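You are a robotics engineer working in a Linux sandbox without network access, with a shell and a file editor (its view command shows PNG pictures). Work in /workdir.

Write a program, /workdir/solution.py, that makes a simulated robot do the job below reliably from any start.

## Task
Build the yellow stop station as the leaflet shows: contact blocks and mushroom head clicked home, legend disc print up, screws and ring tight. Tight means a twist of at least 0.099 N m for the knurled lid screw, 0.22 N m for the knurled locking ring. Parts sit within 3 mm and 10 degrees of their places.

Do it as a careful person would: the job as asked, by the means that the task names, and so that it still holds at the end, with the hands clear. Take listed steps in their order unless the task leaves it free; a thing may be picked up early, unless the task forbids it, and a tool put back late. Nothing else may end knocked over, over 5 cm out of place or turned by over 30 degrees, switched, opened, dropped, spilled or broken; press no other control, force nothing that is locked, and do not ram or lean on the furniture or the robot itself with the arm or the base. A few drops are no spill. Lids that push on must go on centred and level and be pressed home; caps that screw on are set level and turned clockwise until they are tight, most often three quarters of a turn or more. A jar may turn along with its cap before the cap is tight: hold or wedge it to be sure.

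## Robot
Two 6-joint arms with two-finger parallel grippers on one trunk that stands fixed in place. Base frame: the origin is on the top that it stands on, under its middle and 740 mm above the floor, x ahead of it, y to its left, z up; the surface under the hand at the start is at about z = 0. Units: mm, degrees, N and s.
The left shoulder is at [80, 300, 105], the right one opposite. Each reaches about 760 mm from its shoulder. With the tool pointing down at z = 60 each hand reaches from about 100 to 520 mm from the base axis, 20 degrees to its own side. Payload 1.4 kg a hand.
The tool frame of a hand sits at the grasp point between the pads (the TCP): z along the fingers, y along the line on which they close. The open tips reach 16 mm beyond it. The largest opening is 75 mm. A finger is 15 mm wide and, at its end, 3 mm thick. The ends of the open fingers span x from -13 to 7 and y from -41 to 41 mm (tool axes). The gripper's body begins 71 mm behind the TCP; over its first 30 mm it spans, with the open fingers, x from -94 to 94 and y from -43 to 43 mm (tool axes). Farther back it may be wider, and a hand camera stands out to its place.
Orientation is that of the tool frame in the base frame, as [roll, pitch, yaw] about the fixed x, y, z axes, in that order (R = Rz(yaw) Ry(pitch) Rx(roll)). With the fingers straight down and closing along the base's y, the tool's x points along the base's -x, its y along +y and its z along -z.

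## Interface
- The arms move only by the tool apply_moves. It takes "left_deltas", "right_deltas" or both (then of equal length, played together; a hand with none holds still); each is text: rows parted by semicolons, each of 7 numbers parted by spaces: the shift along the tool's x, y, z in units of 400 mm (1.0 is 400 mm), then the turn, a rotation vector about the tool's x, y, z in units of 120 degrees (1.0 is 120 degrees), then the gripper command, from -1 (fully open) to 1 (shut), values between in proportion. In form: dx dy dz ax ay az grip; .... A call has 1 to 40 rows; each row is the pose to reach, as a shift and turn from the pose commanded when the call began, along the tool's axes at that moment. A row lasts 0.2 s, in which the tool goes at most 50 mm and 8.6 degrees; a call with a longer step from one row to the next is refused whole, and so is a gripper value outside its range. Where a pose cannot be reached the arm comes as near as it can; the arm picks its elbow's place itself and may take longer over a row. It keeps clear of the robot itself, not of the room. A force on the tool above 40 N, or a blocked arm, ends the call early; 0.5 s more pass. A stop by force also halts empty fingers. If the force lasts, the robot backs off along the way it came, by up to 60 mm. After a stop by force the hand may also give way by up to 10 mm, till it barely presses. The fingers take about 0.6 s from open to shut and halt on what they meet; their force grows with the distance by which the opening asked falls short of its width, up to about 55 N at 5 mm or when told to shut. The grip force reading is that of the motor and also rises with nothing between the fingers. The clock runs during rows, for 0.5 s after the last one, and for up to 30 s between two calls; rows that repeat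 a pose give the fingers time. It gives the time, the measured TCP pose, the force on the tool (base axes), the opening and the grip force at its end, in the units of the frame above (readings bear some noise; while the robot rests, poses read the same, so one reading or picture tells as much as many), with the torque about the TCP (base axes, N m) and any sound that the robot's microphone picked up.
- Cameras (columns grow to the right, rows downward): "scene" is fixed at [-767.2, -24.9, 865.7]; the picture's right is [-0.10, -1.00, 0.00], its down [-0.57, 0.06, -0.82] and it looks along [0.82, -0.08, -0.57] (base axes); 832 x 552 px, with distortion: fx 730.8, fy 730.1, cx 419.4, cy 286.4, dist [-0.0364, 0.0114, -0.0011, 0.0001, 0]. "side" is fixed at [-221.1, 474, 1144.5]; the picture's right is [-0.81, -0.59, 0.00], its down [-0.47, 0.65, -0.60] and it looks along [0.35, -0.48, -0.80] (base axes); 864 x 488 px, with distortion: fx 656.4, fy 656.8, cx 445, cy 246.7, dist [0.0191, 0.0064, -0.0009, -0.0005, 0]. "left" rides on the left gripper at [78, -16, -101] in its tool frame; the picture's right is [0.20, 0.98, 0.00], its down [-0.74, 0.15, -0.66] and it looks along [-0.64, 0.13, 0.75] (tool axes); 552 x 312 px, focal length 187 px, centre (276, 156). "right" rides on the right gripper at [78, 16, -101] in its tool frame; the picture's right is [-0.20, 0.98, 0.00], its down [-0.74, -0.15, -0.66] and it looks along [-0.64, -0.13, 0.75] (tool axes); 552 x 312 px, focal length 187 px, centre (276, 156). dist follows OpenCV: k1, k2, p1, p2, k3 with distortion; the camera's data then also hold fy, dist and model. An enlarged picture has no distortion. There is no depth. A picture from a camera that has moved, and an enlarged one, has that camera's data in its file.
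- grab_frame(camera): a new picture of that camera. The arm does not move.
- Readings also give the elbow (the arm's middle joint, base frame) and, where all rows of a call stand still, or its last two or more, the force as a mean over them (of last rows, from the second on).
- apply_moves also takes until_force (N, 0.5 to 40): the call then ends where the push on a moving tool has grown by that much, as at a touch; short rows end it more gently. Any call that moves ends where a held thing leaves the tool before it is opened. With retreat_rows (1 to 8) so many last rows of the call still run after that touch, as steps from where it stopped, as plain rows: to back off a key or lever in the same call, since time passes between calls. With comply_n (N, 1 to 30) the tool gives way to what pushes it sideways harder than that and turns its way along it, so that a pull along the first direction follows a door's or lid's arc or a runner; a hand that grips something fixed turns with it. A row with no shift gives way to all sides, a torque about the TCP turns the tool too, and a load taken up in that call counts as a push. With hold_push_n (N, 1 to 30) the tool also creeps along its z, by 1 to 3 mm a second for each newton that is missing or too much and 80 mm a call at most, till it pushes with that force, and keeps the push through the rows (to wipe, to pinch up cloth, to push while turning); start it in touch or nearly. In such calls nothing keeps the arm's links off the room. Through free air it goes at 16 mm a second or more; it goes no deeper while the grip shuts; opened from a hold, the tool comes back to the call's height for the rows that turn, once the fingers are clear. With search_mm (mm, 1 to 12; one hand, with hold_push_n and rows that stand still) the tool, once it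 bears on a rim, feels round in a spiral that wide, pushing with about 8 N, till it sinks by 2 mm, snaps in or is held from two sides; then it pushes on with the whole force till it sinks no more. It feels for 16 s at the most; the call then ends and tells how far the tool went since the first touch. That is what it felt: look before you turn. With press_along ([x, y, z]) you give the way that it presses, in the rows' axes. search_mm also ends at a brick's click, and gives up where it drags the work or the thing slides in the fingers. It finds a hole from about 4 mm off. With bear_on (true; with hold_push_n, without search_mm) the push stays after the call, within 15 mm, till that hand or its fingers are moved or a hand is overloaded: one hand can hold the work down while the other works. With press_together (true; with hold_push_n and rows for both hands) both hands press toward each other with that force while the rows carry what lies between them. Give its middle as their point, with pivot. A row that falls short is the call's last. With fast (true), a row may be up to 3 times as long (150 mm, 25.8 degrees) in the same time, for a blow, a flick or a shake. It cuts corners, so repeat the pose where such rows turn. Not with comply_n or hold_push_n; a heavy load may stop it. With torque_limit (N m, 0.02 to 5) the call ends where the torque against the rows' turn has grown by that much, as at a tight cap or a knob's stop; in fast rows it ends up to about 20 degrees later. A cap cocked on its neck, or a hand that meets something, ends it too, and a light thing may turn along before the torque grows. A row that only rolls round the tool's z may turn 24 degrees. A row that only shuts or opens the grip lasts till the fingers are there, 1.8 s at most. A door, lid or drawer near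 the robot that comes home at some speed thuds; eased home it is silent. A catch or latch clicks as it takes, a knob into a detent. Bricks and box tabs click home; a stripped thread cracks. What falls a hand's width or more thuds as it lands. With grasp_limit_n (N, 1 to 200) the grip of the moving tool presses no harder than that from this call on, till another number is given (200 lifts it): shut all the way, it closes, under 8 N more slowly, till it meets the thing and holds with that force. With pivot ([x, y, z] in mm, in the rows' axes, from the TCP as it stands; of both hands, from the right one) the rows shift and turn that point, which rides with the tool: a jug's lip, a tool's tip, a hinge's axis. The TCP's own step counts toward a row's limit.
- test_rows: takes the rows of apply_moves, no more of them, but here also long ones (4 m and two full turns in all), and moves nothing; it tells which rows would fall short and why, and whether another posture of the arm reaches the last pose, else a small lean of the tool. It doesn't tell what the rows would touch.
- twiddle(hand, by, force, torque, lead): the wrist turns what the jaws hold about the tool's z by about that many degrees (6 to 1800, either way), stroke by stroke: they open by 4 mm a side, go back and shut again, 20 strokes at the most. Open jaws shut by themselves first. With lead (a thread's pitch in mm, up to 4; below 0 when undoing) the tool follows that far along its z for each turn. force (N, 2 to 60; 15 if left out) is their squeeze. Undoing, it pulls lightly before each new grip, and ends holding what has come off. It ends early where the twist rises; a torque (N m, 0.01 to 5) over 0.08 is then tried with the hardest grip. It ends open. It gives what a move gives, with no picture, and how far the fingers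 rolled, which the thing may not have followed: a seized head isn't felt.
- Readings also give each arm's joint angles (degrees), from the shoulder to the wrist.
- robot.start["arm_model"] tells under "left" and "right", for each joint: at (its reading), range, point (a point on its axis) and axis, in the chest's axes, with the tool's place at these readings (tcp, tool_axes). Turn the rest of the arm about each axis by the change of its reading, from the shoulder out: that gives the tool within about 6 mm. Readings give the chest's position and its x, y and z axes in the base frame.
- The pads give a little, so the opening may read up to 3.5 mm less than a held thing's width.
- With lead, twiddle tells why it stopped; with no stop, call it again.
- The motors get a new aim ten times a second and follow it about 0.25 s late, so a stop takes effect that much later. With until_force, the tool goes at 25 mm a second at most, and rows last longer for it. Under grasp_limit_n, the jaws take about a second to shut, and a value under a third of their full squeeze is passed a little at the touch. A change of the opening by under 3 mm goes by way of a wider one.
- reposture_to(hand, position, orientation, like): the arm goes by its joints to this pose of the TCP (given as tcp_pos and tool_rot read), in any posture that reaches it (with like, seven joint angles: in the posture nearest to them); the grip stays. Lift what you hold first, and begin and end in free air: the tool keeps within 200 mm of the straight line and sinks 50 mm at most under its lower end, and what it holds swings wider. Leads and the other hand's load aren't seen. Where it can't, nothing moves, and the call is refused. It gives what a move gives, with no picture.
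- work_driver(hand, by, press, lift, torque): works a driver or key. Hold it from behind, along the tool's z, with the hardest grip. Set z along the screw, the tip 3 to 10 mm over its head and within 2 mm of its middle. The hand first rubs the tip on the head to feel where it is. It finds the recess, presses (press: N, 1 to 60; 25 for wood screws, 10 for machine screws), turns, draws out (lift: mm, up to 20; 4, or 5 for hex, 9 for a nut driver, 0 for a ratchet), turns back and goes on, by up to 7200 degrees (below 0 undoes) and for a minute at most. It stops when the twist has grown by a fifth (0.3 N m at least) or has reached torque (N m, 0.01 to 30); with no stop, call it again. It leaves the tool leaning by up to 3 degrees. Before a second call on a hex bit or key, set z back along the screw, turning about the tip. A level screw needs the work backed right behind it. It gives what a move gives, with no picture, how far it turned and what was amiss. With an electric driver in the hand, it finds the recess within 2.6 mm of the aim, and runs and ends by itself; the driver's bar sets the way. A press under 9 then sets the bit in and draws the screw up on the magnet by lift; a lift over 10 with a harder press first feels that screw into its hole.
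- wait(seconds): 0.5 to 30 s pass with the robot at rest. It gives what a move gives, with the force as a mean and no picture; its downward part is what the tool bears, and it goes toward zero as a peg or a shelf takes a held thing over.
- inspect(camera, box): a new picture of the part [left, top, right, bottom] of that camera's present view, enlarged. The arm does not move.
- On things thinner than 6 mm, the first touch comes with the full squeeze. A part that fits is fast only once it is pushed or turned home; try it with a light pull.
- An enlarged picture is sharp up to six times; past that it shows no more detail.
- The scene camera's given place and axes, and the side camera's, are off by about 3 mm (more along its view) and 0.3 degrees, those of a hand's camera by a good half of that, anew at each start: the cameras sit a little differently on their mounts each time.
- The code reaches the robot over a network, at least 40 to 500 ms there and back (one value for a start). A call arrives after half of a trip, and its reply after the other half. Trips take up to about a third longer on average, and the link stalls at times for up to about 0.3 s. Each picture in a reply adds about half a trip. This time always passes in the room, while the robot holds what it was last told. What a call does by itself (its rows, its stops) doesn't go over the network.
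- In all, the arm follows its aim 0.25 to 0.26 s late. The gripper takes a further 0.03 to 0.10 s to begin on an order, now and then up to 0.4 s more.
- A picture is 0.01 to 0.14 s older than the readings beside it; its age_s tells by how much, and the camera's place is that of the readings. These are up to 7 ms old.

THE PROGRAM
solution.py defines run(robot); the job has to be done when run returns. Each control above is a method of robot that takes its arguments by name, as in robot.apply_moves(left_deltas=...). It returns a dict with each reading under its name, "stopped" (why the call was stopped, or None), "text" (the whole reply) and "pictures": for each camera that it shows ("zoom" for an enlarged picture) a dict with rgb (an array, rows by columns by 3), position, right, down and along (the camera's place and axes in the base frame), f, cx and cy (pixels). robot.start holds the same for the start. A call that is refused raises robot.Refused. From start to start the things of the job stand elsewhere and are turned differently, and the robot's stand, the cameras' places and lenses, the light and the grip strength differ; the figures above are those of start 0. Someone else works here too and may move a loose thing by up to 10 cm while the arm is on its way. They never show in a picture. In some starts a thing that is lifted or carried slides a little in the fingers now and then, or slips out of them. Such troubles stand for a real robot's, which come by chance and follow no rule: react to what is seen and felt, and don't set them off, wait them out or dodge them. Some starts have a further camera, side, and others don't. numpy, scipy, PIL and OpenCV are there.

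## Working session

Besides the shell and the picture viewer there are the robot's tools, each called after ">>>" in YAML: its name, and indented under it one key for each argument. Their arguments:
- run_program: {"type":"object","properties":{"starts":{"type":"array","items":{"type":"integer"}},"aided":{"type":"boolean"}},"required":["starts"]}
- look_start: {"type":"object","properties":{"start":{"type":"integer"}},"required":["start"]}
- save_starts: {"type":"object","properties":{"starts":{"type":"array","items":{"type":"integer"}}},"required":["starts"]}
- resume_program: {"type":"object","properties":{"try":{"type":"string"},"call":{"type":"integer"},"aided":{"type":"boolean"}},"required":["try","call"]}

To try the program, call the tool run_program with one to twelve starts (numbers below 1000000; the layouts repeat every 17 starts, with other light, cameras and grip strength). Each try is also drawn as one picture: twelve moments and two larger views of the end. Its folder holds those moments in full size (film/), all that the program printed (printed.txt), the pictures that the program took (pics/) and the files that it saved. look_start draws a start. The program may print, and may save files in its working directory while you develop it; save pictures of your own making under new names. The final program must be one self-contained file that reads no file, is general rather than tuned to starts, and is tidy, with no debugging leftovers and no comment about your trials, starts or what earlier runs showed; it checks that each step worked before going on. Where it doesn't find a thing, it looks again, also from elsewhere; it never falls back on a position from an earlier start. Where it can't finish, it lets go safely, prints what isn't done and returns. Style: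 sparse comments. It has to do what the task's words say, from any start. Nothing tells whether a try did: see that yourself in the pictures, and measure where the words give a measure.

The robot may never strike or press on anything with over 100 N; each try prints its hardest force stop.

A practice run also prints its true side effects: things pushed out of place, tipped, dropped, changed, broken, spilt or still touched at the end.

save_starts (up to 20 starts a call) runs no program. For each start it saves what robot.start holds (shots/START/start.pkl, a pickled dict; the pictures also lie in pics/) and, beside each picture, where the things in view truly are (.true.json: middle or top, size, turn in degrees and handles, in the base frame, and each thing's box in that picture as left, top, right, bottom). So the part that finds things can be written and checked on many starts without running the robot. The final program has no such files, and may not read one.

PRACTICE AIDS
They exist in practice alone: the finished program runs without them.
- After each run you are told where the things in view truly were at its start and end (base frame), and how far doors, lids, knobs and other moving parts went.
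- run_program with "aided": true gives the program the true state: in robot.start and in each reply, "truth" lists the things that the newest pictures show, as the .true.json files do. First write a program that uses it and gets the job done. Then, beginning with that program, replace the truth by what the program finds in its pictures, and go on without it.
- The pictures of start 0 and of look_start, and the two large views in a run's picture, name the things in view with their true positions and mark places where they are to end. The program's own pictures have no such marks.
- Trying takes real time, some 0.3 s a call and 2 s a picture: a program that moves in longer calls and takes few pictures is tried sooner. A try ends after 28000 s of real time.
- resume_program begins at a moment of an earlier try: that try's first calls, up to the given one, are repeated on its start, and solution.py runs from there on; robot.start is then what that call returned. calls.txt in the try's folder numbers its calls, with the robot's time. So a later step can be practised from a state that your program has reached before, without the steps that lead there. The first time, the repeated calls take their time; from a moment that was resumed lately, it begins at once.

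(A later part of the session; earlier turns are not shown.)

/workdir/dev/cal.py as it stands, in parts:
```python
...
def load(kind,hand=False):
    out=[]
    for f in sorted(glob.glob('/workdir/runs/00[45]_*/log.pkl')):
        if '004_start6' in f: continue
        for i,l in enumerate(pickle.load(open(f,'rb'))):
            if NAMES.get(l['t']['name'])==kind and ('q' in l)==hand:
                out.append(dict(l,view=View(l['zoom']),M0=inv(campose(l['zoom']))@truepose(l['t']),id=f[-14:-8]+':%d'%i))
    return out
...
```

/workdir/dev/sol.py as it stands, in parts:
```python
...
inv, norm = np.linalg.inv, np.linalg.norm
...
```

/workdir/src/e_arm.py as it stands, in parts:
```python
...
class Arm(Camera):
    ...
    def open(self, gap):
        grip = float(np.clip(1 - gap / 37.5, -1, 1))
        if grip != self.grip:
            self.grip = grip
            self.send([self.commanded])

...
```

```bash
cd /workdir && cat dev/stub.py dev/x5.py dev/x4.py dev/tplan.py build.py; cat dev/env.sh
```

```text
KINDS={'stop station base':BASE,'stop station lid':LID,'red block':RED_BLOCK,'green block':GREEN_BLOCK,'cable grommet':GROMMET,'knurled lid screw':SCREW,'knurled locking ring':RING,'mushroom head':HEAD,'legend disc':DISC,'screw holder':HOLDER,'stop station leaflet':LEAFLET}
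LAYOUTS=pickle.load(open('/workdir/dev/layouts.pkl','rb'))
def true_pose(t,kind):
    c=np.array(t['centre'],float)
    if kind is SCREW:
        R=turn('z',t['yaw'])@turn('x',90);c=c+R[:3,:3]@[0,0,10];return shift(c[0],c[1],7.7)@turn('z',t['yaw']-90)@turn('y',90)
    return shift(c[0],c[1],30 if kind is DISC else 0)@turn('z',t['yaw'])
def populate(w,layout):
    for t in LAYOUTS[layout]:
        k=KINDS[t['name']];th=[u for u in w.things if u.kind is k and u.anchor is None][0];P=true_pose(t,k);th.put(P,spread(P,1,.2,.1,1));w.ground.append(P[:2,3])
    P=w.leaflet.pose;back = max([85] + [(move(inv(P), balls[0])[:, 1] + radii).max() + 3 for balls, radii in w.visited])
    w.leaflet.bodies = LEAFLET.bodies + [slab(-900, 900, back, 500, 0, 900)]
def compare(w):
    lay=int(os.getcwd().split('start')[-1])%17;out=[];T=[(KINDS[t['name']],true_pose(t,KINDS[t['name']])) for t in LAYOUTS[lay]]
    E=[P for k,P in T if k is BASE][0][:3,3]-w.station.pose[:3,3]
    for th in w.things:
        if th.anchor is None: out.append(th.kind.name+' MISSING');continue
        P=min([P for k,P in T if k is th.kind],key=lambda P:norm(P[:3,3]-th.pose[:3,3]));d=th.pose[:3,3]+E-P[:3,3]
        a=min(norm(untwist(inv(P@M)@th.pose)[3:]) for M in th.kind.turns)
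        out.append('%s %.0f/%.0f%s'%(th.kind.name[:4],norm(d[:2]),a*(not th.kind.round or a>12),' WRONG' if norm(d[:2])>15 or a>15 else ''))
    log('SURVEY',lay,E.round(),'t=%.0f n=%d'%(w.arms[0].reply['clock'],w.robot.n),*out)
exec(open('/workdir/dev/stub.py').read())
def run(robot):
    robot=Counting(robot);DBG['rec']=True;w=World(robot);t0=time.process_time()
    if int(os.getcwd().split('start')[-1])%2==0: w.fixed=w.fixed[:1]
    try: survey(w)
    finally: compare(w);log('cpu',time.process_time()-t0)
exec(open('/workdir/dev/x3.py').read())
def x_drop(w,kind,pl):
    th=first(w,kind);arm,pl=fetch(w,th,[pl]);checkpoint(w,'holding',arm,th,pl);goal=offer(w,arm,th,pl)
    arm.sink(goal(pl.release));tell(arm,'sunk');log('  seat',seat_of(w,th,pl));arm.look(w.station,th);log('  seat',seat_of(w,th,pl),tr(arm,th))
    if pl.force:
        for f in (10,20,30):
            heard=arm.press(th.pose[:3,3],f);arm.look(w.station,th);log('  seat',seat_of(w,th,pl),tr(arm,th))
            if 'heard' in heard: break
    let_go(arm,arm.gap+8);arm.glide(*approach(arm.pose)[2:]);th.loosen(spread(th.pose,0,3,0,0));arm.look(w.station,th);log("  seat",seat_of(w,th,pl),tr(arm,th));tell(arm,'done')
    return arm,th,pl
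def run(robot):
    robot=Counting(robot);w,=restore(robot)
    arm,th,pl=x_drop(w,RING,RING_PLACE);checkpoint(w,'ring',arm,th,pl)
    x_fast(w,arm,th,pl,3,31.3,28,8,[2]*10);th.loosen(spread(th.pose,0,4,0,0));arm.look(w.station,th);log('  seat',seat_of(w,th,pl));join(w,th,pl);checkpoint(w,'ring tight')
    arm,th,pl=x_drop(w,HEAD,HEAD_PLACE)
exec(open('/workdir/dev/sol.py').read());exec(open('/workdir/dev/stub.py').read())
import sys
log=print
class R: pass
def merge(w,th,pl):
    s=w.station;s.bodies=s.bodies+carried(th.bodies,pl.pose);w.things.remove(th)
for s in map(int,sys.argv[1:]):
    r=R();r.start=pickle.load(open(f'/workdir/shots/{s}/start.pkl','rb'));w=World(r);populate(w,s%17);w.belief.mean[w.arms[0].stand]=[float(os.environ.get('DX',0)),0,0];t0=time.time()
    for a in w.arms: a.joints=HOME+[-40 if a.name=='right' else 40,0,0,0,0,0]
    print('== layout',s,w.station.pose[:2,3])
    steps=[(RED_BLOCK,SLOTS[::2]),(GREEN_BLOCK,SLOTS[1:2]),(RED_BLOCK,SLOTS[::2]),(GROMMET,NOTCHES),(GROMMET,NOTCHES),(LID,[LID_PLACE]),(SCREW,HOLES),(SCREW,HOLES),(DISC,[DISC_PLACE]),(RING,[RING_PLACE]),(HEAD,[HEAD_PLACE])]
    used=[];out=[]
    for kind,places in steps:
        th=[t for t in w.things if t.kind is kind][0];places=[p for p in places if not any(p is u for u in used)];o=kind.name[:5]
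        for k in range(5):
            try:
                L=[];log=lambda *a:L.append(a);arm,g,sk,tg=next_move(w,th,places)
            except Trouble as e: o+=' FAIL@'+str(th.pose[:2,3]);tg=places[0];break
            o+=' %s%s/%s%s'%(arm.name[0],L[0][3][6:],L[0][5][5:],('*' if g.cost>=ROUGH else '')+(str(sk)+L[0][-1] if any(sk) else ''))
            if isinstance(tg,Place): break
            th.put(tg,np.eye(6))
        used.append(tg);merge(w,th,tg if isinstance(tg,Place) else places[0]);out.append(o)
    print('  ',' | '.join(out),'%.0fs'%(time.time()-t0))
import sys,glob,re
final='final' in sys.argv
files=sorted(glob.glob('/workdir/src/[a-y]_*.py'))
extra=[a for a in sys.argv[1:] if a.endswith('.py')]
text='\n\n'.join(open(f).read().rstrip('\n')+'\n' for f in files+([] if final else ['/workdir/src/z_debug.py'])+extra)
if final: text=''.join(l for l in text.splitlines(True) if not l.rstrip().endswith('#dbg'))
open('/workdir/dev/sol.py' if 'lib' in sys.argv else '/workdir/solution.py','w').write(text)
if 'lib' not in sys.argv and not final and not extra: open('/workdir/dev/sol.py','w').write(text)
compile(text,'solution','exec');print(len(text.splitlines()),'lines')
export OMP_NUM_THREADS=1 OPENBLAS_NUM_THREADS=1 MALLOC_MMAP_THRESHOLD_=400000000 MALLOC_TRIM_THRESHOLD_=800000000 PYTHONPATH=$PYTHONPATH:/workdir/dev:/workdir
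```

```bash
cd /workdir && cat dev/x3.py dev/x2.py; cat dev/tleaf.py; cat runs/022_start3/log.txt | head -150
```

```text
exec(open('/workdir/dev/x2.py').read())
def tr(arm,th):
    r=arm.world.robot.grab_frame(camera=arm.name)
    return [(t['centre'],t['yaw']) for t in r['truth'] if (th.kind.name[-4:] in t['name'] and t['centre'][2]>50) or 'base' in t['name']]
def x_fast(w,arm,th,pl,grip_at,width,force,n,steps):
    h=lambda:seat_of(w,th,pl)[2]
    az=sweep(w,arm,w.station.pose@pl.pose,grip_at+h(),width+8);log('sweep',az[0],az[-1])
    tool=lambda a,up=0:w.station.pose@pl.pose@pinch(grip_at+up,a,0)
    if not arm.load:
        arm.travel(tool(az[0],h()+15),width+9);arm.look(w.station);arm.glide(tool(az[0],h()))
    for k in range(n):
        up=1;arm.shut(force)
        path=arm.joints_for(np.array([tool(a,up-2) for a in az]));ok=arm.send(arm.rows_along(path,3.4),fast=True,torque_limit=0.1)
        tell(arm,'stroke');lag=arm.commanded-arm.joints;log('   lag',lag,tr(arm,th))
        if arm.load: let_go(arm,width+9)
        arm.open(width+9);back=arm.joints_for(np.array([tool(a,up) for a in az[:max(1,abs(path[:,5]-arm.joints[5]).argmin())+1][::-1]]));arm.send(arm.rows_along(back,3.4),fast=True)
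        log('   back',untwist(inv(tool(az[0],up))@arm.pose))
        if not ok: break
    arm.settle(tool(az[0],0),6);arm.shut();a=az[0]
    for da in steps:
        path=arm.joints_for(np.array([tool(b,0) for b in np.linspace(a,a-da,4)]));a-=da;arm.send(path[1:])
        log('  a %.0f'%(a-az[0]),'roll %.2f lag %.2f'%(arm.joints[5],(arm.commanded-arm.joints)[5]),'T',arm.reply[arm.name+'_ft_torque'],tr(arm,th),sounds(arm.reply))
    arm.open(width+9);arm.glide(shift(z=30)@arm.pose)
def run(robot):
    robot=Counting(robot);w,arm,th,pl=restore(robot)
    x_fast(w,arm,th,pl,4,15.4,28,8,[2]*12+[4]*8+[10]*8)
exec(open('/workdir/dev/stub.py').read())
def layout_of(robot):
    t=[t for t in robot.start['truth'] if 'base' in t['name']][0]
    L=pickle.load(open('/workdir/dev/layouts.pkl','rb'))
    return min(L,key=lambda k:norm(np.subtract([u for u in L[k] if 'base' in u['name']][0]['centre'],t['centre'])))
def tell(arm,what):
    log('  >>',what,'t=%.0f'%arm.reply['clock'],'F',arm.reply[arm.name+'_contact_force'],'T',arm.reply[arm.name+'_ft_torque'],'gap',arm.gap,sounds(arm.reply))
def first(w,k): return [t for t in w.things if t.kind is k][0]
def x_block(w,kind,pl):
    th=first(w,kind);arm,pl=fetch(w,th,[pl]);goal=offer(w,arm,th,pl)
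    arm.sink(goal(-2));tell(arm,'sunk');log('  seat',seat_of(w,th,pl))
    arm.press(th.pose[:3,3],pl.force);log('  seat',seat_of(w,th,pl))
    arm.look(w.station,th);log('  seat',seat_of(w,th,pl))
    let_go(arm,arm.gap+7);arm.glide(shift(z=25)@arm.pose);arm.look(w.station,th);log('  seat',seat_of(w,th,pl));join(w,th,pl);tell(arm,'done')
def x_grommet(w,pl,push):
    th=first(w,GROMMET);arm,pl=fetch(w,th,[pl]);goal=offer(w,arm,th,pl)
    arm.sink(goal(pl.release));tell(arm,'sunk');log('  seat',seat_of(w,th,pl))
    let_go(arm,arm.gap+7);M=arm.pose;arm.glide(shift(z=22)@arm.pose);th.loosen(spread(th.pose,0,8,0,0));arm.look(w.station,th);log('  seat',seat_of(w,th,pl))
    if push:
        arm.open(4);arm.settle(shift(z=5)@M);arm.sink(shift(z=-5)@M);arm.press(th.pose[:3,3],15);arm.glide(shift(z=22)@M);th.loosen(spread(th.pose,0,2,0,0));arm.look(w.station,th);log('  seat',seat_of(w,th,pl))
    join(w,th,pl);tell(arm,'done')
def x_screw(w):
    th=first(w,SCREW);arm,pl=fetch(w,th,HOLES[:1]);checkpoint(w,'holding screw',arm,th,pl);goal=offer(w,arm,th,pl)
    for c in w.fixed: c.look(w.station,th)
    log('  seat',seat_of(w,th,pl))
    arm.sink(goal(pl.release));tell(arm,'sunk');log('  seat',seat_of(w,th,pl));arm.look(w.station,th);log('  seat',seat_of(w,th,pl))
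    let_go(arm,arm.gap+10);arm.glide(*approach(arm.pose)[2:]);th.loosen(spread(th.pose,0,8,0,0));arm.look(w.station,th);log('  seat',seat_of(w,th,pl));tell(arm,'done')
    checkpoint(w,'screw in',arm,th,pl)
    for c in w.fixed: c.look(w.station,th)
    return arm,th,pl
def x_turn(w,arm,th,pl,grip_at,width,force,limit,n):
    h=lambda:seat_of(w,th,pl)[2]
    axis=lambda:w.station.pose@pl.pose
    az=sweep(w,arm,axis(),grip_at+h(),width+8);log('sweep',az[0],az[-1])
    tool=lambda a,up=0:axis()@pinch(grip_at+up,a,0)
    if not arm.load:
        park(w.other(arm));arm.travel(tool(az[0],h()+15)@turn('y',-0),width+9);arm.look(w.station,th);arm.glide(tool(az[0],h()))
    for k in range(n):
        up=h();arm.settle(tool(az[0],up),6);arm.shut(force);tell(arm,'shut')
        path=arm.joints_for(np.array([tool(a,up-2) for a in az]));ok=arm.send(arm.rows_along(path,1.2),torque_limit=limit)
        tell(arm,'stroke');log('   lag',arm.commanded-arm.joints,'roll',arm.joints[5],path[-1,5],[ (t['centre'],t['yaw']) for t in arm.reply.get('truth',[]) if th.kind.name[-4:] in t['name'] and t['centre'][2]>50])
        arm.open(width+9);j=abs(path[:,5]-arm.joints[5]).argmin();back=arm.joints_for(np.array([tool(a,up) for a in az[:max(j,1)+1][::-1]]));arm.send(arm.rows_along(back,1.3))
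        th.loosen(spread(th.pose,.3,2,.3,0));arm.look(w.station,th);log('  seat',seat_of(w,th,pl))
        if not ok: checkpoint(w,'stopped',arm,th,pl)
        if not ok and h()<0.7: break
def run(robot):
    robot=Counting(robot)
    w=World(robot);populate(w,layout_of(robot))
    for a in w.arms: park(a)
    meet(w,w.arms[0])
    x_block(w,LID,LID_PLACE);checkpoint(w,'lid')
    arm,th,pl=x_screw(w)
    x_turn(w,w.arms[0],th,pl,4,15.4,20,0.15,8)
    for c in w.fixed: c.look(w.station,th)
exec(open('/workdir/dev/sol.py').read());exec(open('/workdir/dev/stub.py').read())
L=pickle.load(open('/workdir/dev/layouts.pkl','rb'))
class R:
    def inspect(s,camera,box): return {'pictures':{'zoom':s.start['pictures'][camera]}}
for s in range(34):
    r=R();r.start=pickle.load(open(f'/workdir/shots/{s}/start.pkl','rb'));w=World(r);t=[t for t in L[s%17] if 'leaflet' in t['name']][0];o=[];t0=time.time()
    for cams in (w.fixed,w.fixed[:1],w.fixed[1:]):
        w.fixed=cams;got=[];log=lambda *a:got.append(a);leaflet_pose(w);o+=[(got[0][1]-[*t['centre'][:2],t['yaw']]).round(),got[0][2]]
    print(s,*o,'%.1fs'%(time.time()-t0))
  leaflet [564.77  16.   -45.36] [1.06 1.22]
    rec scene base [ 9.  3. 30.] merit 0.00 
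    rec scene base [ 354. -207.   30.] merit 0.95 [ 378.14 -213.      0.  ]
  fit001 scene base ok s=0.99 z=0.4 len=612 [ 1.17 -1.4  -1.62  0.08  0.09  0.02]
    rec scene lid [ 444. -441.   25.] merit 0.87 [ 462.71 -443.37    0.02]
  fit002 scene lid ok s=0.80 z=0.5 len=416 [-0.19  0.2   0.25  0.04  0.1   0.  ]
    rec scene legend disc [ 570. -228.   31.] merit 0.91 [ 581.15 -222.31   30.03]
  fit003 scene legend disc ok s=0.87 z=0.5 len=158 [-1.27  0.07  0.9   0.03 -0.1   0.04]
    rec scene mushroom head [ 69. -78.  17.] merit 0.93 [ 71.85 -77.23   0.  ]
  fit004 scene mushroom head ok s=0.88 z=0.3 len=117 [ 0.03 -0.   -0.05  0.01 -0.03 -5.81]
    rec scene red block [282. -42.  22.] merit 0.95 [293.33 -37.77  -0.01]
  fit005 scene red block ok s=0.95 z=0.7 len=190 [-0.4  -0.46 -0.61 -0.03  0.11  0.07]
    rec scene red block [315.  18.  22.] merit 0.92 [322.89  18.17  -0.02]
  fit006 scene red block ok s=0.91 z=0.4 len=186 [ 0.09 -0.6  -0.6  -0.04  0.04 -0.01]
    rec scene green block [ 216. -159.   22.] merit 0.95 [ 230.22 -161.96    0.01]
  fit007 scene green block ok s=0.92 z=0.5 len=189 [-0.08 -0.03  0.04 -0.04 -0.08  0.06]
    rec scene screw [ 285. -123.    8.] merit 0.91 [ 290.55 -124.62    7.69]
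  fit008 scene screw ok s=0.95 z=0.1 len=98 [ 0.19 -0.14 -0.15 -0.02 -0.    0.  ]
    rec scene screw [444. -69.   8.] merit 0.91 [442.4  -62.07   7.69]
  fit009 scene screw ok s=0.89 z=0.1 len=122 [-0.14 -0.17 -0.14 -0.12 -0.02  0.  ]
    rec scene holder [ 45. 222.  14.] merit 0.00 
    rec scene holder [  45. -225.   14.] merit 0.00 
    rec scene holder [168.  51.  14.] merit 0.00 
    rec scene grommet [231. -36.  10.] merit 0.93 [236.19 -34.24   0.03]
  fit010 scene grommet ok s=0.90 z=0.1 len=129 [-0.01  0.15  0.16  0.   -0.    0.07]
    rec scene grommet [ 432. -132.   10.] merit 0.98 [ 437.58 -131.24    0.03]
  fit011 scene grommet ok s=0.97 z=0.2 len=131 [-0.21  0.03  0.24  0.02  0.   -0.08]
    rec scene ring [-33.  21.  10.] merit 0.00 
    rec scene ring [-96. 243.  10.] merit 0.00 
    rec scene ring [ 27. -39.  10.] merit 0.00 
    rec side base [ 18. -45.  30.] merit 0.00 
    rec side base [ 366. -204.   30.] merit 0.94 [ 385.22 -220.95    0.04]
  fit012 side base ok s=0.99 z=1.2 len=547 [-0.42 -7.67  4.11 -0.21  0.03 -0.18]
    rec side holder [  -9. -132.   14.] merit 0.00 
    rec side holder [  60. -216.   14.] merit 0.00 
    rec side holder [ 504. -537.   14.] merit 0.00 
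    rec side ring [-120. -267.   10.] merit 0.00 
    rec side ring [ 555. -198.   10.] merit 0.00 
    rec side ring [ 699. -750.   10.] merit 0.00 
  fit013 right fingers ok s=0.90 z=1.8 len=189 [-0.68 -0.94  4.84 -0.04  0.09  0.05]
  fit014 right fingers ok s=0.94 z=0.9 len=206 [-0.15 -0.01  0.25 -0.02  0.04  0.03]
    rec right base [ 399. -213.   30.] merit 0.70 [ 377.65 -209.17    0.09]
    rec right lid [ 441. -417.   25.] merit 0.00 
    rec right lid [ 567. -225.   25.] merit 0.00 
    rec right legend disc [ 432. -405.   31.] merit 0.00 
    rec right legend disc [ 552. -225.   31.] merit 0.78 [ 569.26 -220.44   29.95]
  fit015 right legend disc ok s=0.89 z=1.0 len=116 [-3.79  4.94 -2.04  2.05  1.04 -1.21]
    rec right mushroom head [333.   9.  17.] merit 0.00 
    rec right red block [333.  15.  22.] merit 0.00 
    rec right red block [330.  -3.  22.] merit 0.00 
    rec right screw [444. -75.   8.] merit 0.95 [443.07 -68.17   7.62]
  fit016 right screw ok s=0.95 z=0.6 len=127 [ 1.83 -1.38  1.61 -0.88 -0.25  0.12]
    rec right holder [ 597. -402.   14.] merit 0.00 
    rec right holder [ 678. -750.   14.] merit 0.00 
    rec right holder [ 777. -648.   14.] merit 0.00 
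    rec right ring [ 684. -750.   10.] merit 0.00 
    rec right ring [ 777. -654.   10.] merit 0.00 
    rec right ring [ 513. -132.   10.] merit 0.00 
  fit017 right base ok s=0.92 z=0.9 len=833 [-0.61 -0.64  0.83  0.3   0.13  0.27]
    rec right holder [ 552. -237.   14.] merit 0.71 [ 551.48 -186.62   -0.01]
    rec right holder [ 96. 201.  14.] merit 0.00 
    rec right holder [ 99. 258.  14.] merit 0.00 
    rec right ring [438. -54.  10.] merit 0.00 
    rec right ring [108. 396.  10.] merit 0.00 
    rec right ring [ 594. -255.   10.] merit 0.00 
  fit018 right base ok s=0.97 z=1.3 len=853 [-0.72  1.43 -0.11  0.09  0.08  0.09]
    rec right holder [ 192. -555.   14.] merit 0.00 
    rec right holder [ 504. -147.   14.] merit 0.00 
    rec right holder [ 543. -210.   14.] merit 0.71 [ 552.41 -189.76    0.02]
    rec right ring [ 222. -591.   10.] merit 0.00 
    rec right ring [ 516. -138.   10.] merit 0.00 
    rec right ring [ 552. -198.   10.] merit 0.00 
  fit019 right base ok s=0.96 z=1.3 len=816 [-1.02 -1.34  0.   -0.06  0.08 -0.22]
    rec right holder [ 594. -399.   14.] merit 0.00 
    rec right holder [ 777. -642.   14.] merit 0.00 
    rec right ring [ 777. -648.   10.] merit 0.00 
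    rec right ring [ 675. -750.   10.] merit 0.00 
    rec right ring [ 615. -414.   10.] merit 0.88 [ 609.78 -408.05    0.03]
  fit020 right ring ok s=0.83 z=0.3 len=91 [-0.74  0.41  0.43 -0.06 -0.01 -0.01]
  fit021 right base ok s=0.94 z=1.2 len=833 [0.72 0.83 0.2  0.03 0.03 0.12]
  leaflet [556.77  22.   -46.36] [0.8  1.17 1.04]
    rec scene holder [ 48. 219.  14.] merit 0.00 
    rec scene holder [171.  48.  14.] merit 0.00 
    rec scene holder [  45. -225.   14.] merit 0.00 
    rec side holder [ 552. -387.   14.] merit 0.00 
    rec side holder [  -9. -135.   14.] merit 0.00 
    rec side holder [  60. -216.   14.] merit 0.00 
    rec right base [ 357. -219.   30.] merit 0.90 [ 377.28 -215.06   -0.13]
  fit022 right base ok s=0.98 z=1.4 len=683 [ 0.5   1.11 -1.99  0.2   0.1   0.02]
    rec right holder [ 498. -147.   14.] merit 0.00 
    rec right holder [ 261. -153.   14.] merit 0.00 
    rec right holder [ 777. -648.   14.] merit 0.00 
    rec right base [ 75. 186.  30.] merit 0.00 
    rec right base [  66. -345.   30.] merit 0.00 
    rec right base [ 246. -645.   30.] merit 0.00 
    rec right mushroom head [ 81. -75.  17.] merit 0.00 
    rec right red block [ 84. -84.  22.] merit 0.00 
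    rec right holder [ 69. 177.  14.] merit 0.00 
    rec right holder [  66. -378.   14.] merit 0.00 
    rec right holder [ 249. -645.   14.] merit 0.00 
    rec right grommet [ 87. 171.  10.] merit 0.00 
    rec right grommet [  87. -393.   10.] merit 0.00 
    rec right grommet [ 42. 171.  10.] merit 0.00 
    rec right ring [ 342. -750.   10.] merit 0.00 
    rec right ring [ 777. -660.   10.] merit 0.00 
    rec right ring [ 693. -750.   10.] merit 0.00 
    rec scene holder [ 477. -750.   14.] merit 0.00 
    rec scene holder [ 48. 219.  14.] merit 0.00 
    rec scene holder [  48. -225.   14.] merit 0.00 
    rec right holder [ 777. -639.   14.] merit 0.00 
    rec right holder [ 546. -213.   14.] merit 0.79 [ 553.73 -187.8     0.02]
  fit023 right holder ok s=0.77 z=0.3 len=283 [ 0.23  0.35 -0.31 -0.    0.03  0.01]
    rec right ring [ 777. -651.   10.] merit 0.00 
    rec right ring [ 642. -228.   10.] merit 0.00 
    rec right ring [ 615. -411.   10.] merit 0.88 [ 608.91 -408.39    0.  ]
  fit024 right ring ok s=0.82 z=0.3 len=105 [-0.15  0.41 -0.22  0.04  0.02  0.4 ]
SURVEY 3 [0. 2. 0.] t=95 n=127 base 0/0 lid 1/0 lege 0/0 mush 0/0 red  2/0 red  1/0 gree 2/0 scre 1/0 scre 1/0 grom 1/0 grom 1/1 ring 2/0 hold 4/0 leaf 8/0
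cpu 37.947070229
```

View /workdir/start0/pics/000_side.png

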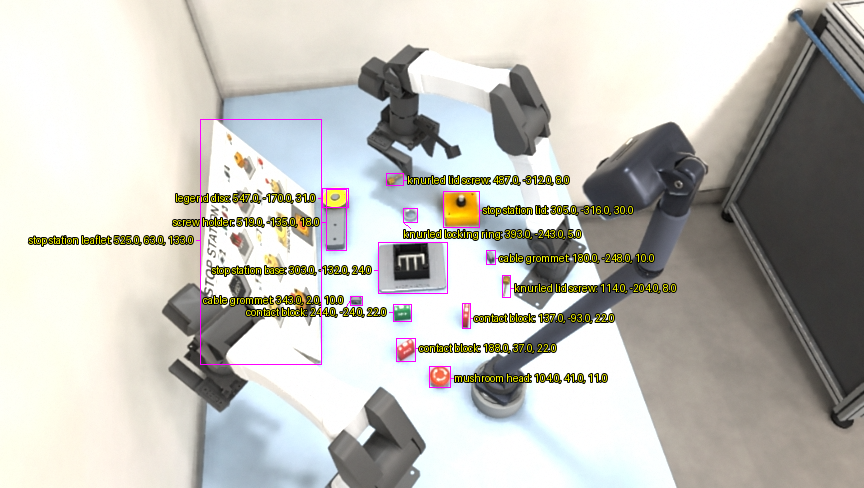

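View /workdir/start0/pics/000_scene.png

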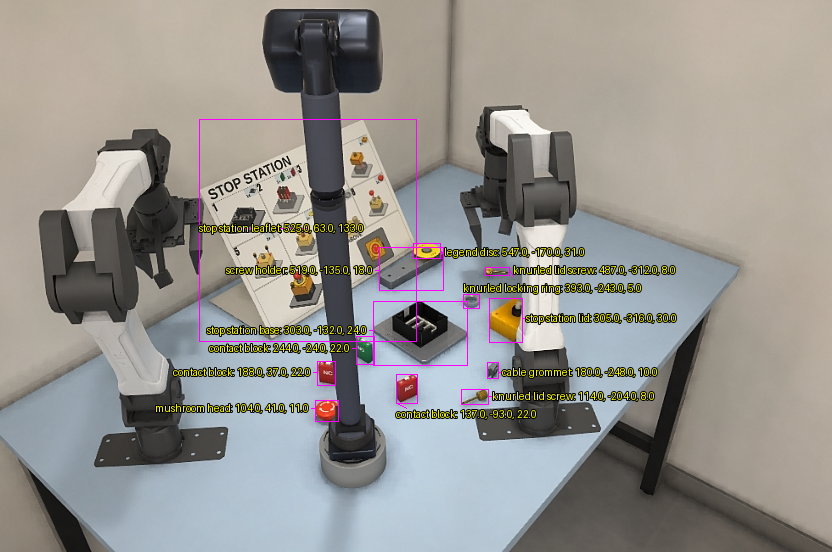

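```bash
cd /workdir && . dev/env.sh && python3 -c "
import pickle,numpy as np
L=pickle.load(open('dev/layouts.pkl','rb'))
allp=[]
for k in sorted(L):
    b=[t for t in L[k] if 'base' in t['name']][0]
    P=np.array([t['centre'][:2] for t in L[k] if 'leaflet' not in t['name']]);allp+=list(P)
    h=[t for t in L[k] if 'holder' in t['name']][0];d=[t for t in L[k] if 'disc' in t['name']][0]
    a=np.radians(h['yaw']);o=np.array(d['centre'][:2])-h['centre'][:2]
    print(k,b['centre'][:2],P.min(0),P.max(0),'maxdist',np.linalg.norm(P-b['centre'][:2],axis=1).max().round(),'holder',h['yaw'],(o@[np.cos(a),np.sin(a)]).round(),(o@[-np.sin(a),np.cos(a)]).round())
"; cat runs/022_start14/log.txt | head -20
```

```text
0 [303.0, -132.0] [ 104. -316.] [547.  41.] maxdist 264.0 holder -50.0 45.0 -1.0
1 [392.0, -185.0] [ 138. -508.] [604. -38.] maxdist 386.0 holder -46.0 45.0 0.0
2 [330.0, -224.0] [ 113. -477.] [617. -32.] maxdist 372.0 holder -31.0 45.0 -0.0
3 [380.0, -214.0] [  70. -444.] [608.  17.] maxdist 339.0 holder -57.0 45.0 0.0
4 [367.0, -121.0] [  87. -476.] [590.  70.] maxdist 374.0 holder -26.0 46.0 -0.0
5 [369.0, -103.0] [  50. -515.] [600.  45.] maxdist 442.0 holder -70.0 45.0 -0.0
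6 [282.0, -148.0] [  73. -382.] [655.  40.] maxdist 379.0 holder -54.0 45.0 1.0
7 [329.0, -306.0] [ 140. -493.] [606.  -3.] maxdist 357.0 holder -24.0 45.0 0.0
8 [282.0, 74.0] [ 165. -248.] [470. 376.] maxdist 360.0 holder -93.0 45.0 0.0
9 [305.0, 83.0] [ 155. -208.] [453. 380.] maxdist 322.0 holder -85.0 45.0 1.0
10 [400.0, -129.0] [  79. -464.] [601. -11.] maxdist 335.0 holder -60.0 45.0 0.0
11 [403.0, -191.0] [ 188. -345.] [616.  41.] maxdist 316.0 holder -44.0 45.0 -0.0
12 [288.0, -193.0] [  89. -539.] [507.  60.] maxdist 350.0 holder -70.0 45.0 -0.0
13 [361.0, -163.0] [ 212. -452.] [690.  15.] maxdist 350.0 holder -23.0 44.0 0.0
14 [259.0, -305.0] [  68. -480.] [604.  92.] maxdist 441.0 holder -32.0 45.0 -0.0
15 [378.0, -187.0] [ 236. -453.] [733. -14.] maxdist 370.0 holder -40.0 45.0 0.0
16 [371.0, -143.0] [ 148. -406.] [628.  10.] maxdist 359.0 holder -40.0 45.0 0.0
  leaflet [ 333.35 -234.47  -48.47] [0.46]
  leaflet [543.49 -36.99 -39.79] [0.01 0.69 0.26]
```

```bash
cd /workdir && ls runs; grep -v ' ok s=0.[789]' runs/018*/log.txt | cut -c1-230 | head -70
```

```text
002_start1
003_start1
004_start14
004_start6
005_start15
005_start4
005_start9
006_start12
006_start3
006_start9
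007_start12
007_start4
007_start9
008_start4
009_start12
011_start4
012_start4
013_start3
014_start12
015_start3
016_start3
017_start3
018_start3
019_start3
020_start3
021_start3
022_start14
022_start3
sweep 96.0 -147.0
  >> stroke t=192 F [0.2, -1.0, 3.0] T [-0.01, -0.02, 0.07] gap 14.8 []
   lag [ 0.27 -0.15  1.14 -0.61 -0.11  0.3 ] [([380.0, -214.0, 24.0], 47.0), ([379.0, -175.0, 70.0], -150.0)]
   back [-0.46 -2.07 -1.43  0.34  0.16  0.25]
  >> stroke t=205 F [3.9, -1.0, 2.1] T [-0.08, 0.01, 0.06] gap 15.3 []
   lag [ 0.21 -0.37  1.16 -0.75 -0.49  0.57] [([380.0, -214.0, 24.0], 47.0), ([379.0, -175.0, 69.0], -33.0)]
   back [-0.05 -1.38 -0.45  0.33  0.26  0.15]
  >> stroke t=216 F [1.2, 0.7, 0.3] T [-0.1, 0.09, 0.04] gap 14.9 []
   lag [ 0.24 -0.25  0.8  -0.4  -0.44  0.69] [([380.0, -214.0, 24.0], 47.0), ([379.0, -175.0, 69.0], 84.0)]
   back [ 0.62 -1.1  -2.04  0.32  0.16  0.15]
  >> stroke t=228 F [6.1, 1.1, 2.9] T [-0.05, 0.19, 0.04] gap 14.8 []
   lag [ 0.34 -0.28  1.23 -0.89 -0.18  0.5 ] [([380.0, -214.0, 24.0], 47.0), ([379.0, -175.0, 68.0], -158.0)]
   back [ 0.08 -1.84 -1.72  0.22  0.06  0.04]
  >> stroke t=239 F [3.4, -0.4, 3.6] T [-0.07, 0.13, 0.04] gap 14.8 []
   lag [ 0.39  0.16  0.51 -0.12 -0.06  0.44] [([380.0, -214.0, 24.0], 47.0), ([379.0, -175.0, 68.0], -42.0)]
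   back [-0.92 -1.86 -1.14  0.43  0.16  0.15]
  STOP right 251.2 stopped in row 15 (right hand): the torque grew by the amount asked; the commanded pose is now the measured one [] [-2.4, -0.8, -0.3]
  >> stroke t=251 F [-2.4, -0.8, -0.3] T [0.05, 0.06, -0.07] gap 14.5 ['stopped in row 15 (right hand): the torque grew by the amount asked; the commanded pose is now the measured one']
   lag [0. 0. 0. 0. 0. 0.] [([380.0, -214.0, 24.0], 47.0), ([379.0, -175.0, 67.0], 77.0)]
   back [ 0.57 -0.57  1.71 -0.01 -0.15 -0.66]
  a -2 roll -115.43 lag 2.02 T [-0.15, 0.11, 0.14] [([380.0, -214.0, 24.0], 47.0), ([379.0, -175.0, 67.0], 77.0)] []
  a -4 roll -113.27 lag 1.96 T [-0.21, 0.15, 0.21] [([380.0, -214.0, 24.0], 47.0), ([379.0, -175.0, 67.0], 75.0)] []
  a -6 roll -111.22 lag 2.01 T [-0.23, 0.15, 0.2] [([380.0, -214.0, 24.0], 47.0), ([379.0, -175.0, 67.0], 73.0)] []
  a -8 roll -109.52 lag 2.40 T [-0.25, 0.16, 0.24] [([380.0, -214.0, 24.0], 47.0), ([379.0, -175.0, 67.0], 72.0)] []
  a -10 roll -107.29 lag 2.25 T [-0.18, 0.19, 0.22] [([380.0, -214.0, 24.0], 46.0), ([379.0, -175.0, 67.0], 70.0)] []
  a -12 roll -105.07 lag 2.09 T [-0.09, 0.03, 0.21] [([380.0, -214.0, 24.0], 46.0), ([379.0, -175.0, 67.0], 68.0)] []
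  a -14 roll -103.54 lag 2.62 T [-0.17, 0.11, 0.21] [([380.0, -214.0, 24.0], 46.0), ([379.0, -175.0, 67.0], 67.0)] []
  a -16 roll -101.36 lag 2.48 T [-0.1, 0.1, 0.24] [([380.0, -214.0, 24.0], 46.0), ([379.0, -175.0, 67.0], 65.0)] []
  a -18 roll -99.70 lag 2.86 T [-0.16, 0.13, 0.29] [([380.0, -214.0, 24.0], 46.0), ([379.0, -175.0, 67.0], 64.0)] []
  a -20 roll -97.73 lag 2.92 T [-0.16, 0.24, 0.37] [([380.0, -214.0, 24.0], 46.0), ([379.0, -175.0, 67.0], 62.0)] []
  a -22 roll -95.77 lag 2.98 T [-0.16, 0.19, 0.35] [([380.0, -214.0, 24.0], 46.0), ([379.0, -175.0, 67.0], 61.0)] []
  a -24 roll -93.92 lag 3.14 T [-0.17, 0.27, 0.31] [([380.0, -214.0, 24.0], 46.0), ([379.0, -175.0, 67.0], 60.0)] []
  a -28 roll -89.48 lag 2.69 T [0.03, 0.01, 0.24] [([380.0, -214.0, 24.0], 46.0), ([379.0, -175.0, 67.0], 59.0)] []
  a -32 roll -85.85 lag 3.02 T [-0.13, 0.33, 0.38] [([380.0, -214.0, 24.0], 46.0), ([379.0, -175.0, 67.0], 58.0)] []
  a -36 roll -82.26 lag 3.35 T [-0.03, 0.18, 0.5] [([380.0, -214.0, 24.0], 46.0), ([379.0, -175.0, 67.0], 56.0)] []
  a -40 roll -78.28 lag 3.27 T [-0.14, 0.28, 0.35] [([380.0, -215.0, 24.0], 45.0), ([380.0, -176.0, 67.0], 53.0)] []
  a -44 roll -74.89 lag 3.73 T [-0.12, 0.34, 0.4] [([380.0, -216.0, 24.0], 44.0), ([381.0, -177.0, 67.0], 51.0)] []
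  a -48 roll -70.36 lag 3.03 T [0.04, 0.48, 0.27] [([379.0, -220.0, 24.0], 42.0), ([382.0, -181.0, 67.0], 47.0)] []
  a -52 roll -67.18 lag 3.66 T [-0.05, 0.48, 0.32] [([379.0, -221.0, 24.0], 41.0), ([383.0, -183.0, 67.0], 44.0)] []
  a -56 roll -63.48 lag 3.73 T [-0.08, 0.46, 0.34] [([379.0, -225.0, 24.0], 38.0), ([384.0, -186.0, 68.0], 40.0)] []
  a -66 roll -54.85 lag 4.42 T [-0.09, 0.4, 0.47] [([378.0, -228.0, 24.0], 35.0), ([386.0, -190.0, 67.0], 37.0)] []
  a -76 roll -45.53 lag 4.28 T [-0.14, 0.46, 0.36] [([378.0, -229.0, 24.0], 34.0), ([386.0, -191.0, 67.0], 36.0)] []
  a -86 roll -36.77 lag 4.60 T [-0.02, 0.37, 0.56] [([376.0, -233.0, 25.0], 31.0), ([386.0, -195.0, 68.0], 32.0)] []
  a -96 roll -28.13 lag 4.94 T [-0.09, 0.13, 0.46] [([373.0, -238.0, 26.0], 25.0), ([386.0, -199.0, 69.0], 25.0)] []
  a -106 roll -17.69 lag 3.43 T [0.1, 0.28, 0.28] [([370.0, -235.0, 26.0], 24.0), ([384.0, -197.0, 69.0], 24.0)] []
  a -116 roll -7.89 lag 2.52 T [0.15, 0.21, 0.2] [([371.0, -232.0, 25.0], 26.0), ([384.0, -194.0, 68.0], 26.0)] []
  a -126 roll 2.49 lag 1.00 T [-0.06, 0.0, 0.08] [([372.0, -225.0, 24.0], 32.0), ([381.0, -187.0, 67.0], 32.0)] []
  STOP right 299.4 stopped in row 1 (right hand): the held thing left the tool; the commanded pose is now the measured one [] [0.2, -0.6, 0.0]
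  a -136 roll 2.44 lag 0.00 T [-0.01, -0.07, 0.03] [([372.0, -225.0, 24.0], 32.0), ([381.0, -187.0, 67.0], 32.0)] ['stopped in row 1 (right hand): the held thing left the tool; the commanded pose is now the measured one']
```

```bash
cd /workdir && for r in 020 021; do grep -v ' ok s=0.[789]' runs/$r*/log.txt | cut -c1-250 | head -90; done
```

```text
  plan legend disc right total 4.0 direct lean 22 w 56.6 0.0 None tilt 0.00
  at grasp [ 0.05  0.09  0.28 -0.15  0.39 -0.07]
  shut 54.6 56.6 52.0
CHECKPOINT 56 holding 
  miss [-0.76  0.66 21.    0.49 -0.33  0.11]
  miss [-2.08  0.35 17.31  0.11  0.24  0.16]
  miss [-0.07  0.16 18.52  0.19 -0.05  0.04]
  >> sunk t=110 F [1.0, 0.2, 1.2] T [0.0, 0.02, -0.01] gap 54.5 []
  seat [ 0.34 -0.96  7.38 -0.2  -0.    0.09]
  seat [ 0.25 -0.64  7.76 -0.15 -0.01  0.18] [([380.0, -214.0, 24.0], 47.0), ([380.0, -214.0, 86.0], -43.0)]
  seat [ 0.05 -0.55  6.36 -0.36  0.03  0.08] [([380.0, -214.0, 24.0], 47.0), ([380.0, -214.0, 79.0], -43.0)]
  >> done t=114 F [-0.2, 0.6, -2.2] T [-0.02, -0.07, 0.0] gap 62.9 []
CHECKPOINT 73 disc 
  plan ring right total 6.0 direct lean 32 w 31.3 0.0 None tilt 0.00
  fit019 right ring ok s=0.67 z=0.7 len=91 [ 0.58 -0.14  0.2  -0.01  0.08  0.14]
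  fit020 right ring ok s=0.62 z=1.4 len=91 [ 0.26 -0.06  0.26 -0.02  0.06  0.14]
  fit021 right ring ok s=0.62 z=1.6 len=91 [ 0.78 -0.44  0.26 -0.01  0.03  0.2 ]
  at grasp [ 2.37  0.99  0.32 -0.03  0.41  0.09]
  at grasp [-6.36 -1.97 -2.46  0.03 -0.88 -0.02]
  shut 0.0 31.3 39.1
  fit022 right ring(held) BAD s=0.01 z=0.4 len=82 [ 0.01  0.05 -0.16 -0.41  0.24 -0.01]
  plan ring right total 6.0 direct lean 32 w 31.3 0.0 None tilt 0.00
  fit002 right ring ok s=0.64 z=0.6 len=92 [ 0.34  0.01  0.02 -0.02  0.09  0.18]
  fit003 right ring ok s=0.63 z=1.5 len=91 [ 0.91 -0.46  0.28 -0.01  0.06  0.24]
  fit004 right ring ok s=0.67 z=0.7 len=92 [ 0.69 -0.33  0.02 -0.01  0.04  0.19]
  at grasp [1.1  0.09 2.74]
  at grasp [1.14 0.86 1.54]
  at grasp [-0.75 -0.31  0.13]
  shut 30.1 31.3 50.3
  fit005 right ring(held) ok s=0.67 z=2.7 len=82 [-0.43 -1.19  1.36 -0.24 -0.41 -0.15]
CHECKPOINT 89 holding 
  fit009 right ring(held) ok s=0.68 z=0.2 len=92 [ 0.05  0.07  0.03  0.05 -0.01  0.03]
  miss [ 0.16  1.03 16.8   0.21 -0.09 -0.21]
  fit011 right ring(held) ok s=0.65 z=0.2 len=88 [ 0.02  0.04  0.02  0.04 -0.03  0.02]
  miss [-0.8  -0.51 17.11  0.02  0.07  0.01]
  fit013 right ring(held) ok s=0.67 z=0.2 len=90 [ 0.04  0.05  0.03  0.04 -0.01  0.02]
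  miss [ 0.8   0.72 16.26  0.14 -0.13  0.34]
  fit015 right ring(held) ok s=0.66 z=0.2 len=88 [ 0.02  0.03  0.01  0.04 -0.02  0.02]
  miss [ 0.09 -0.74 17.22  0.01 -0.09  0.06]
  fit017 right ring(held) ok s=0.69 z=0.1 len=90 [ 0.03  0.04  0.02  0.03 -0.02  0.02]
  miss [-0.06  0.37 16.92  0.11  0.04  0.06]
  >> sunk t=169 F [-1.5, 0.4, 7.5] T [-0.17, 0.06, -0.03] gap 30.1 []
  seat [-0.7  -0.28  9.35 -0.57 -0.59  0.19]
  fit019 right ring(held) ok s=0.67 z=0.5 len=87 [ 0.02  0.05  0.05  0.09 -0.04  0.01]
  seat [-0.77  0.32  9.97 -0.49 -0.41  0.25] [([380.0, -214.0, 24.0], 47.0), ([380.0, -214.0, 94.0], 132.0)]
  fit021 right ring BAD s=0.53 z=0.4 len=108 [ 0.22  0.18  0.65  0.1  -0.2   0.22]
  seat [-0.8   0.35  9.95 -0.49 -0.41  0.26] [([380.0, -214.0, 24.0], 47.0), ([380.0, -214.0, 93.0], 134.0)]
  >> done t=173 F [-0.8, 0.7, -1.9] T [-0.02, -0.08, -0.02] gap 38.6 []
CHECKPOINT 110 ring 
sweep 90.0 -153.0
  >> stroke t=190 F [2.2, -2.0, 6.2] T [-0.16, -0.1, 0.1] gap 30.8 []
   lag [ 0.04  0.39  1.23 -0.91  0.18  0.45] [([380.0, -214.0, 24.0], 47.0), ([380.0, -214.0, 92.0], -107.0)]
   back [-1.25 -0.47  2.6  -0.26  0.05 -0.12]
  >> stroke t=203 F [4.7, -1.4, 2.3] T [-0.06, 0.1, 0.06] gap 31.0 []
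   lag [ 0.22  0.21 -0.38  0.29 -0.42  0.23] [([380.0, -214.0, 24.0], 47.0), ([379.0, -214.0, 92.0], 9.0)]
   back [-0.42 -0.    1.87 -0.16  0.15 -0.01]
  >> stroke t=215 F [2.1, -0.6, 0.2] T [-0.05, -0.08, 0.08] gap 30.5 []
   lag [ 0.36 -0.54  0.59 -0.29  0.05  0.88] [([380.0, -214.0, 24.0], 47.0), ([380.0, -214.0, 91.0], 127.0)]
   back [ 0.09 -0.46  0.88 -0.07  0.05 -0.21]
  >> stroke t=227 F [2.5, -0.7, 1.7] T [-0.02, -0.12, 0.09] gap 30.7 []
   lag [ 0.14 -0.62  0.79 -0.57 -0.08  0.46] [([380.0, -214.0, 24.0], 47.0), ([380.0, -214.0, 90.0], -115.0)]
   back [-1.25 -0.04  3.08 -0.07  0.05 -0.21]
  >> stroke t=238 F [1.2, -2.9, 0.8] T [0.09, -0.03, 0.08] gap 30.8 []
   lag [ 0.11 -0.5   0.28 -0.19 -0.4   0.23] [([380.0, -214.0, 24.0], 47.0), ([380.0, -214.0, 89.0], 2.0)]
   back [ 0.56  0.76  1.98 -0.27  0.05 -0.02]
  >> stroke t=250 F [3.7, 0.0, 1.7] T [-0.03, -0.03, 0.09] gap 30.6 []
   lag [ 0.08 -0.5   0.43 -0.1  -0.07  0.4 ] [([380.0, -214.0, 24.0], 47.0), ([380.0, -214.0, 88.0], 120.0)]
   back [-0.02 -1.04  2.29 -0.07  0.05 -0.01]
  >> stroke t=262 F [-2.7, -0.5, -0.3] T [-0.02, -0.05, 0.1] gap 30.6 []
   lag [ 0.27 -0.4   0.37 -0.25 -0.04  0.69] [([380.0, -214.0, 24.0], 47.0), ([380.0, -214.0, 87.0], -122.0)]
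   back [-0.11 -0.69  1.39 -0.06  0.05  0.09]
  >> stroke t=274 F [3.1, -0.5, 1.8] T [-0.02, 0.01, 0.11] gap 31.1 []
   lag [ 0.21 -0.45  0.41 -0.23 -0.03  0.54] [([380.0, -214.0, 24.0], 47.0), ([380.0, -214.0, 85.0], -5.0)]
   back [-1.89 -0.28  2.39 -0.16  0.05 -0.21]
  a -2 roll -114.07 lag 0.87 T [0.01, -0.02, 0.03] [([380.0, -214.0, 24.0], 47.0), ([379.0, -214.0, 86.0], -6.0)] []
  a -4 roll -111.95 lag 0.86 T [0.03, 0.01, 0.09] [([380.0, -214.0, 24.0], 47.0), ([379.0, -215.0, 86.0], -8.0)] []
  a -6 roll -109.78 lag 0.79 T [0.03, -0.05, 0.05] [([380.0, -214.0, 24.0], 47.0), ([380.0, -215.0, 86.0], -10.0)] []
  a -8 roll -107.44 lag 0.53 T [-0.06, 0.07, 0.06] [([380.0, -214.0, 24.0], 47.0), ([379.0, -215.0, 86.0], -12.0)] []
  a -10 roll -105.55 lag 0.72 T [0.02, -0.06, 0.1] [([380.0, -214.0, 24.0], 47.0), ([379.0, -215.0, 86.0], -14.0)] []
  a -12 roll -103.70 lag 0.94 T [-0.02, -0.02, 0.11] [([380.0, -214.0, 24.0], 47.0), ([379.0, -215.0, 86.0], -16.0)] []
  a -14 roll -101.50 lag 0.80 T [0.01, 0.05, 0.05] [([380.0, -214.0, 24.0], 47.0), ([379.0, -215.0, 86.0], -18.0)] []
  a -16 roll -99.46 lag 0.81 T [0.0, -0.01, 0.05] [([380.0, -214.0, 24.0], 47.0), ([379.0, -215.0, 86.0], -20.0)] []
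  a -18 roll -97.21 lag 0.60 T [0.01, -0.03, 0.08] [([380.0, -214.0, 24.0], 47.0), ([379.0, -215.0, 86.0], -22.0)] []
  a -20 roll -95.27 lag 0.69 T [0.03, -0.04, 0.07] [([380.0, -214.0, 24.0], 47.0), ([379.0, -215.0, 86.0], -24.0)] []
  fit024 right ring BAD s=0.45 z=1.5 len=154 [ 0.78 -1.62 -1.95  0.22 -0.12  0.21]
  seat [-0.82  0.28 10.1  -0.45 -0.44  0.39]
CHECKPOINT 179 ring tight 
  plan mushroom head right total 3.9 direct lean 12 w 38.2 0.0 None tilt 0.00
  at grasp [-0.33 -0.46 -1.16]
  shut 37.3 38.2 50.5
CHECKPOINT 189 holding 
  miss [ 0.12  0.18 15.08  0.09 -0.06  0.37]
  >> sunk t=333 F [-1.5, 0.1, 3.3] T [-0.05, 0.05, 0.02] gap 37.3 []
  seat [ 0.74 -1.06  7.35 -0.55 -0.81 -0.  ]
  seat [ 1.04 -0.95  7.85 -0.52 -0.85 -0.01] [([380.0, -214.0, 24.0], 47.0), ([379.0, -214.0, 110.0], 2.0)]
  press 10 F [0.35, -0.19, 9.33] z 117.0 []
  seat [ 0.87 -0.93  6.58 -0.39 -0.74  0.02] [([380.0, -214.0, 24.0], 47.0), ([379.0, -214.0, 109.0], 2.0)]
  press 20 F [3.01, 1.16, 18.83] z 111.4 ['heard: snap']
  seat [ 0.65 -0.78  1.66  0.13 -0.2  -0.  ] [([380.0, -214.0, 24.0], 47.0), ([380.0, -214.0, 104.0], 2.0)]
  seat [ 0.59 -0.51  2.   -0.25 -0.8  -0.15] [([380.0, -214.0, 24.0], 47.0), ([380.0, -214.0, 104.0], 2.0)]
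  >> done t=346 F [-1.4, -0.7, -2.1] T [0.01, -0.04, 0.01] gap 44.9 []
```

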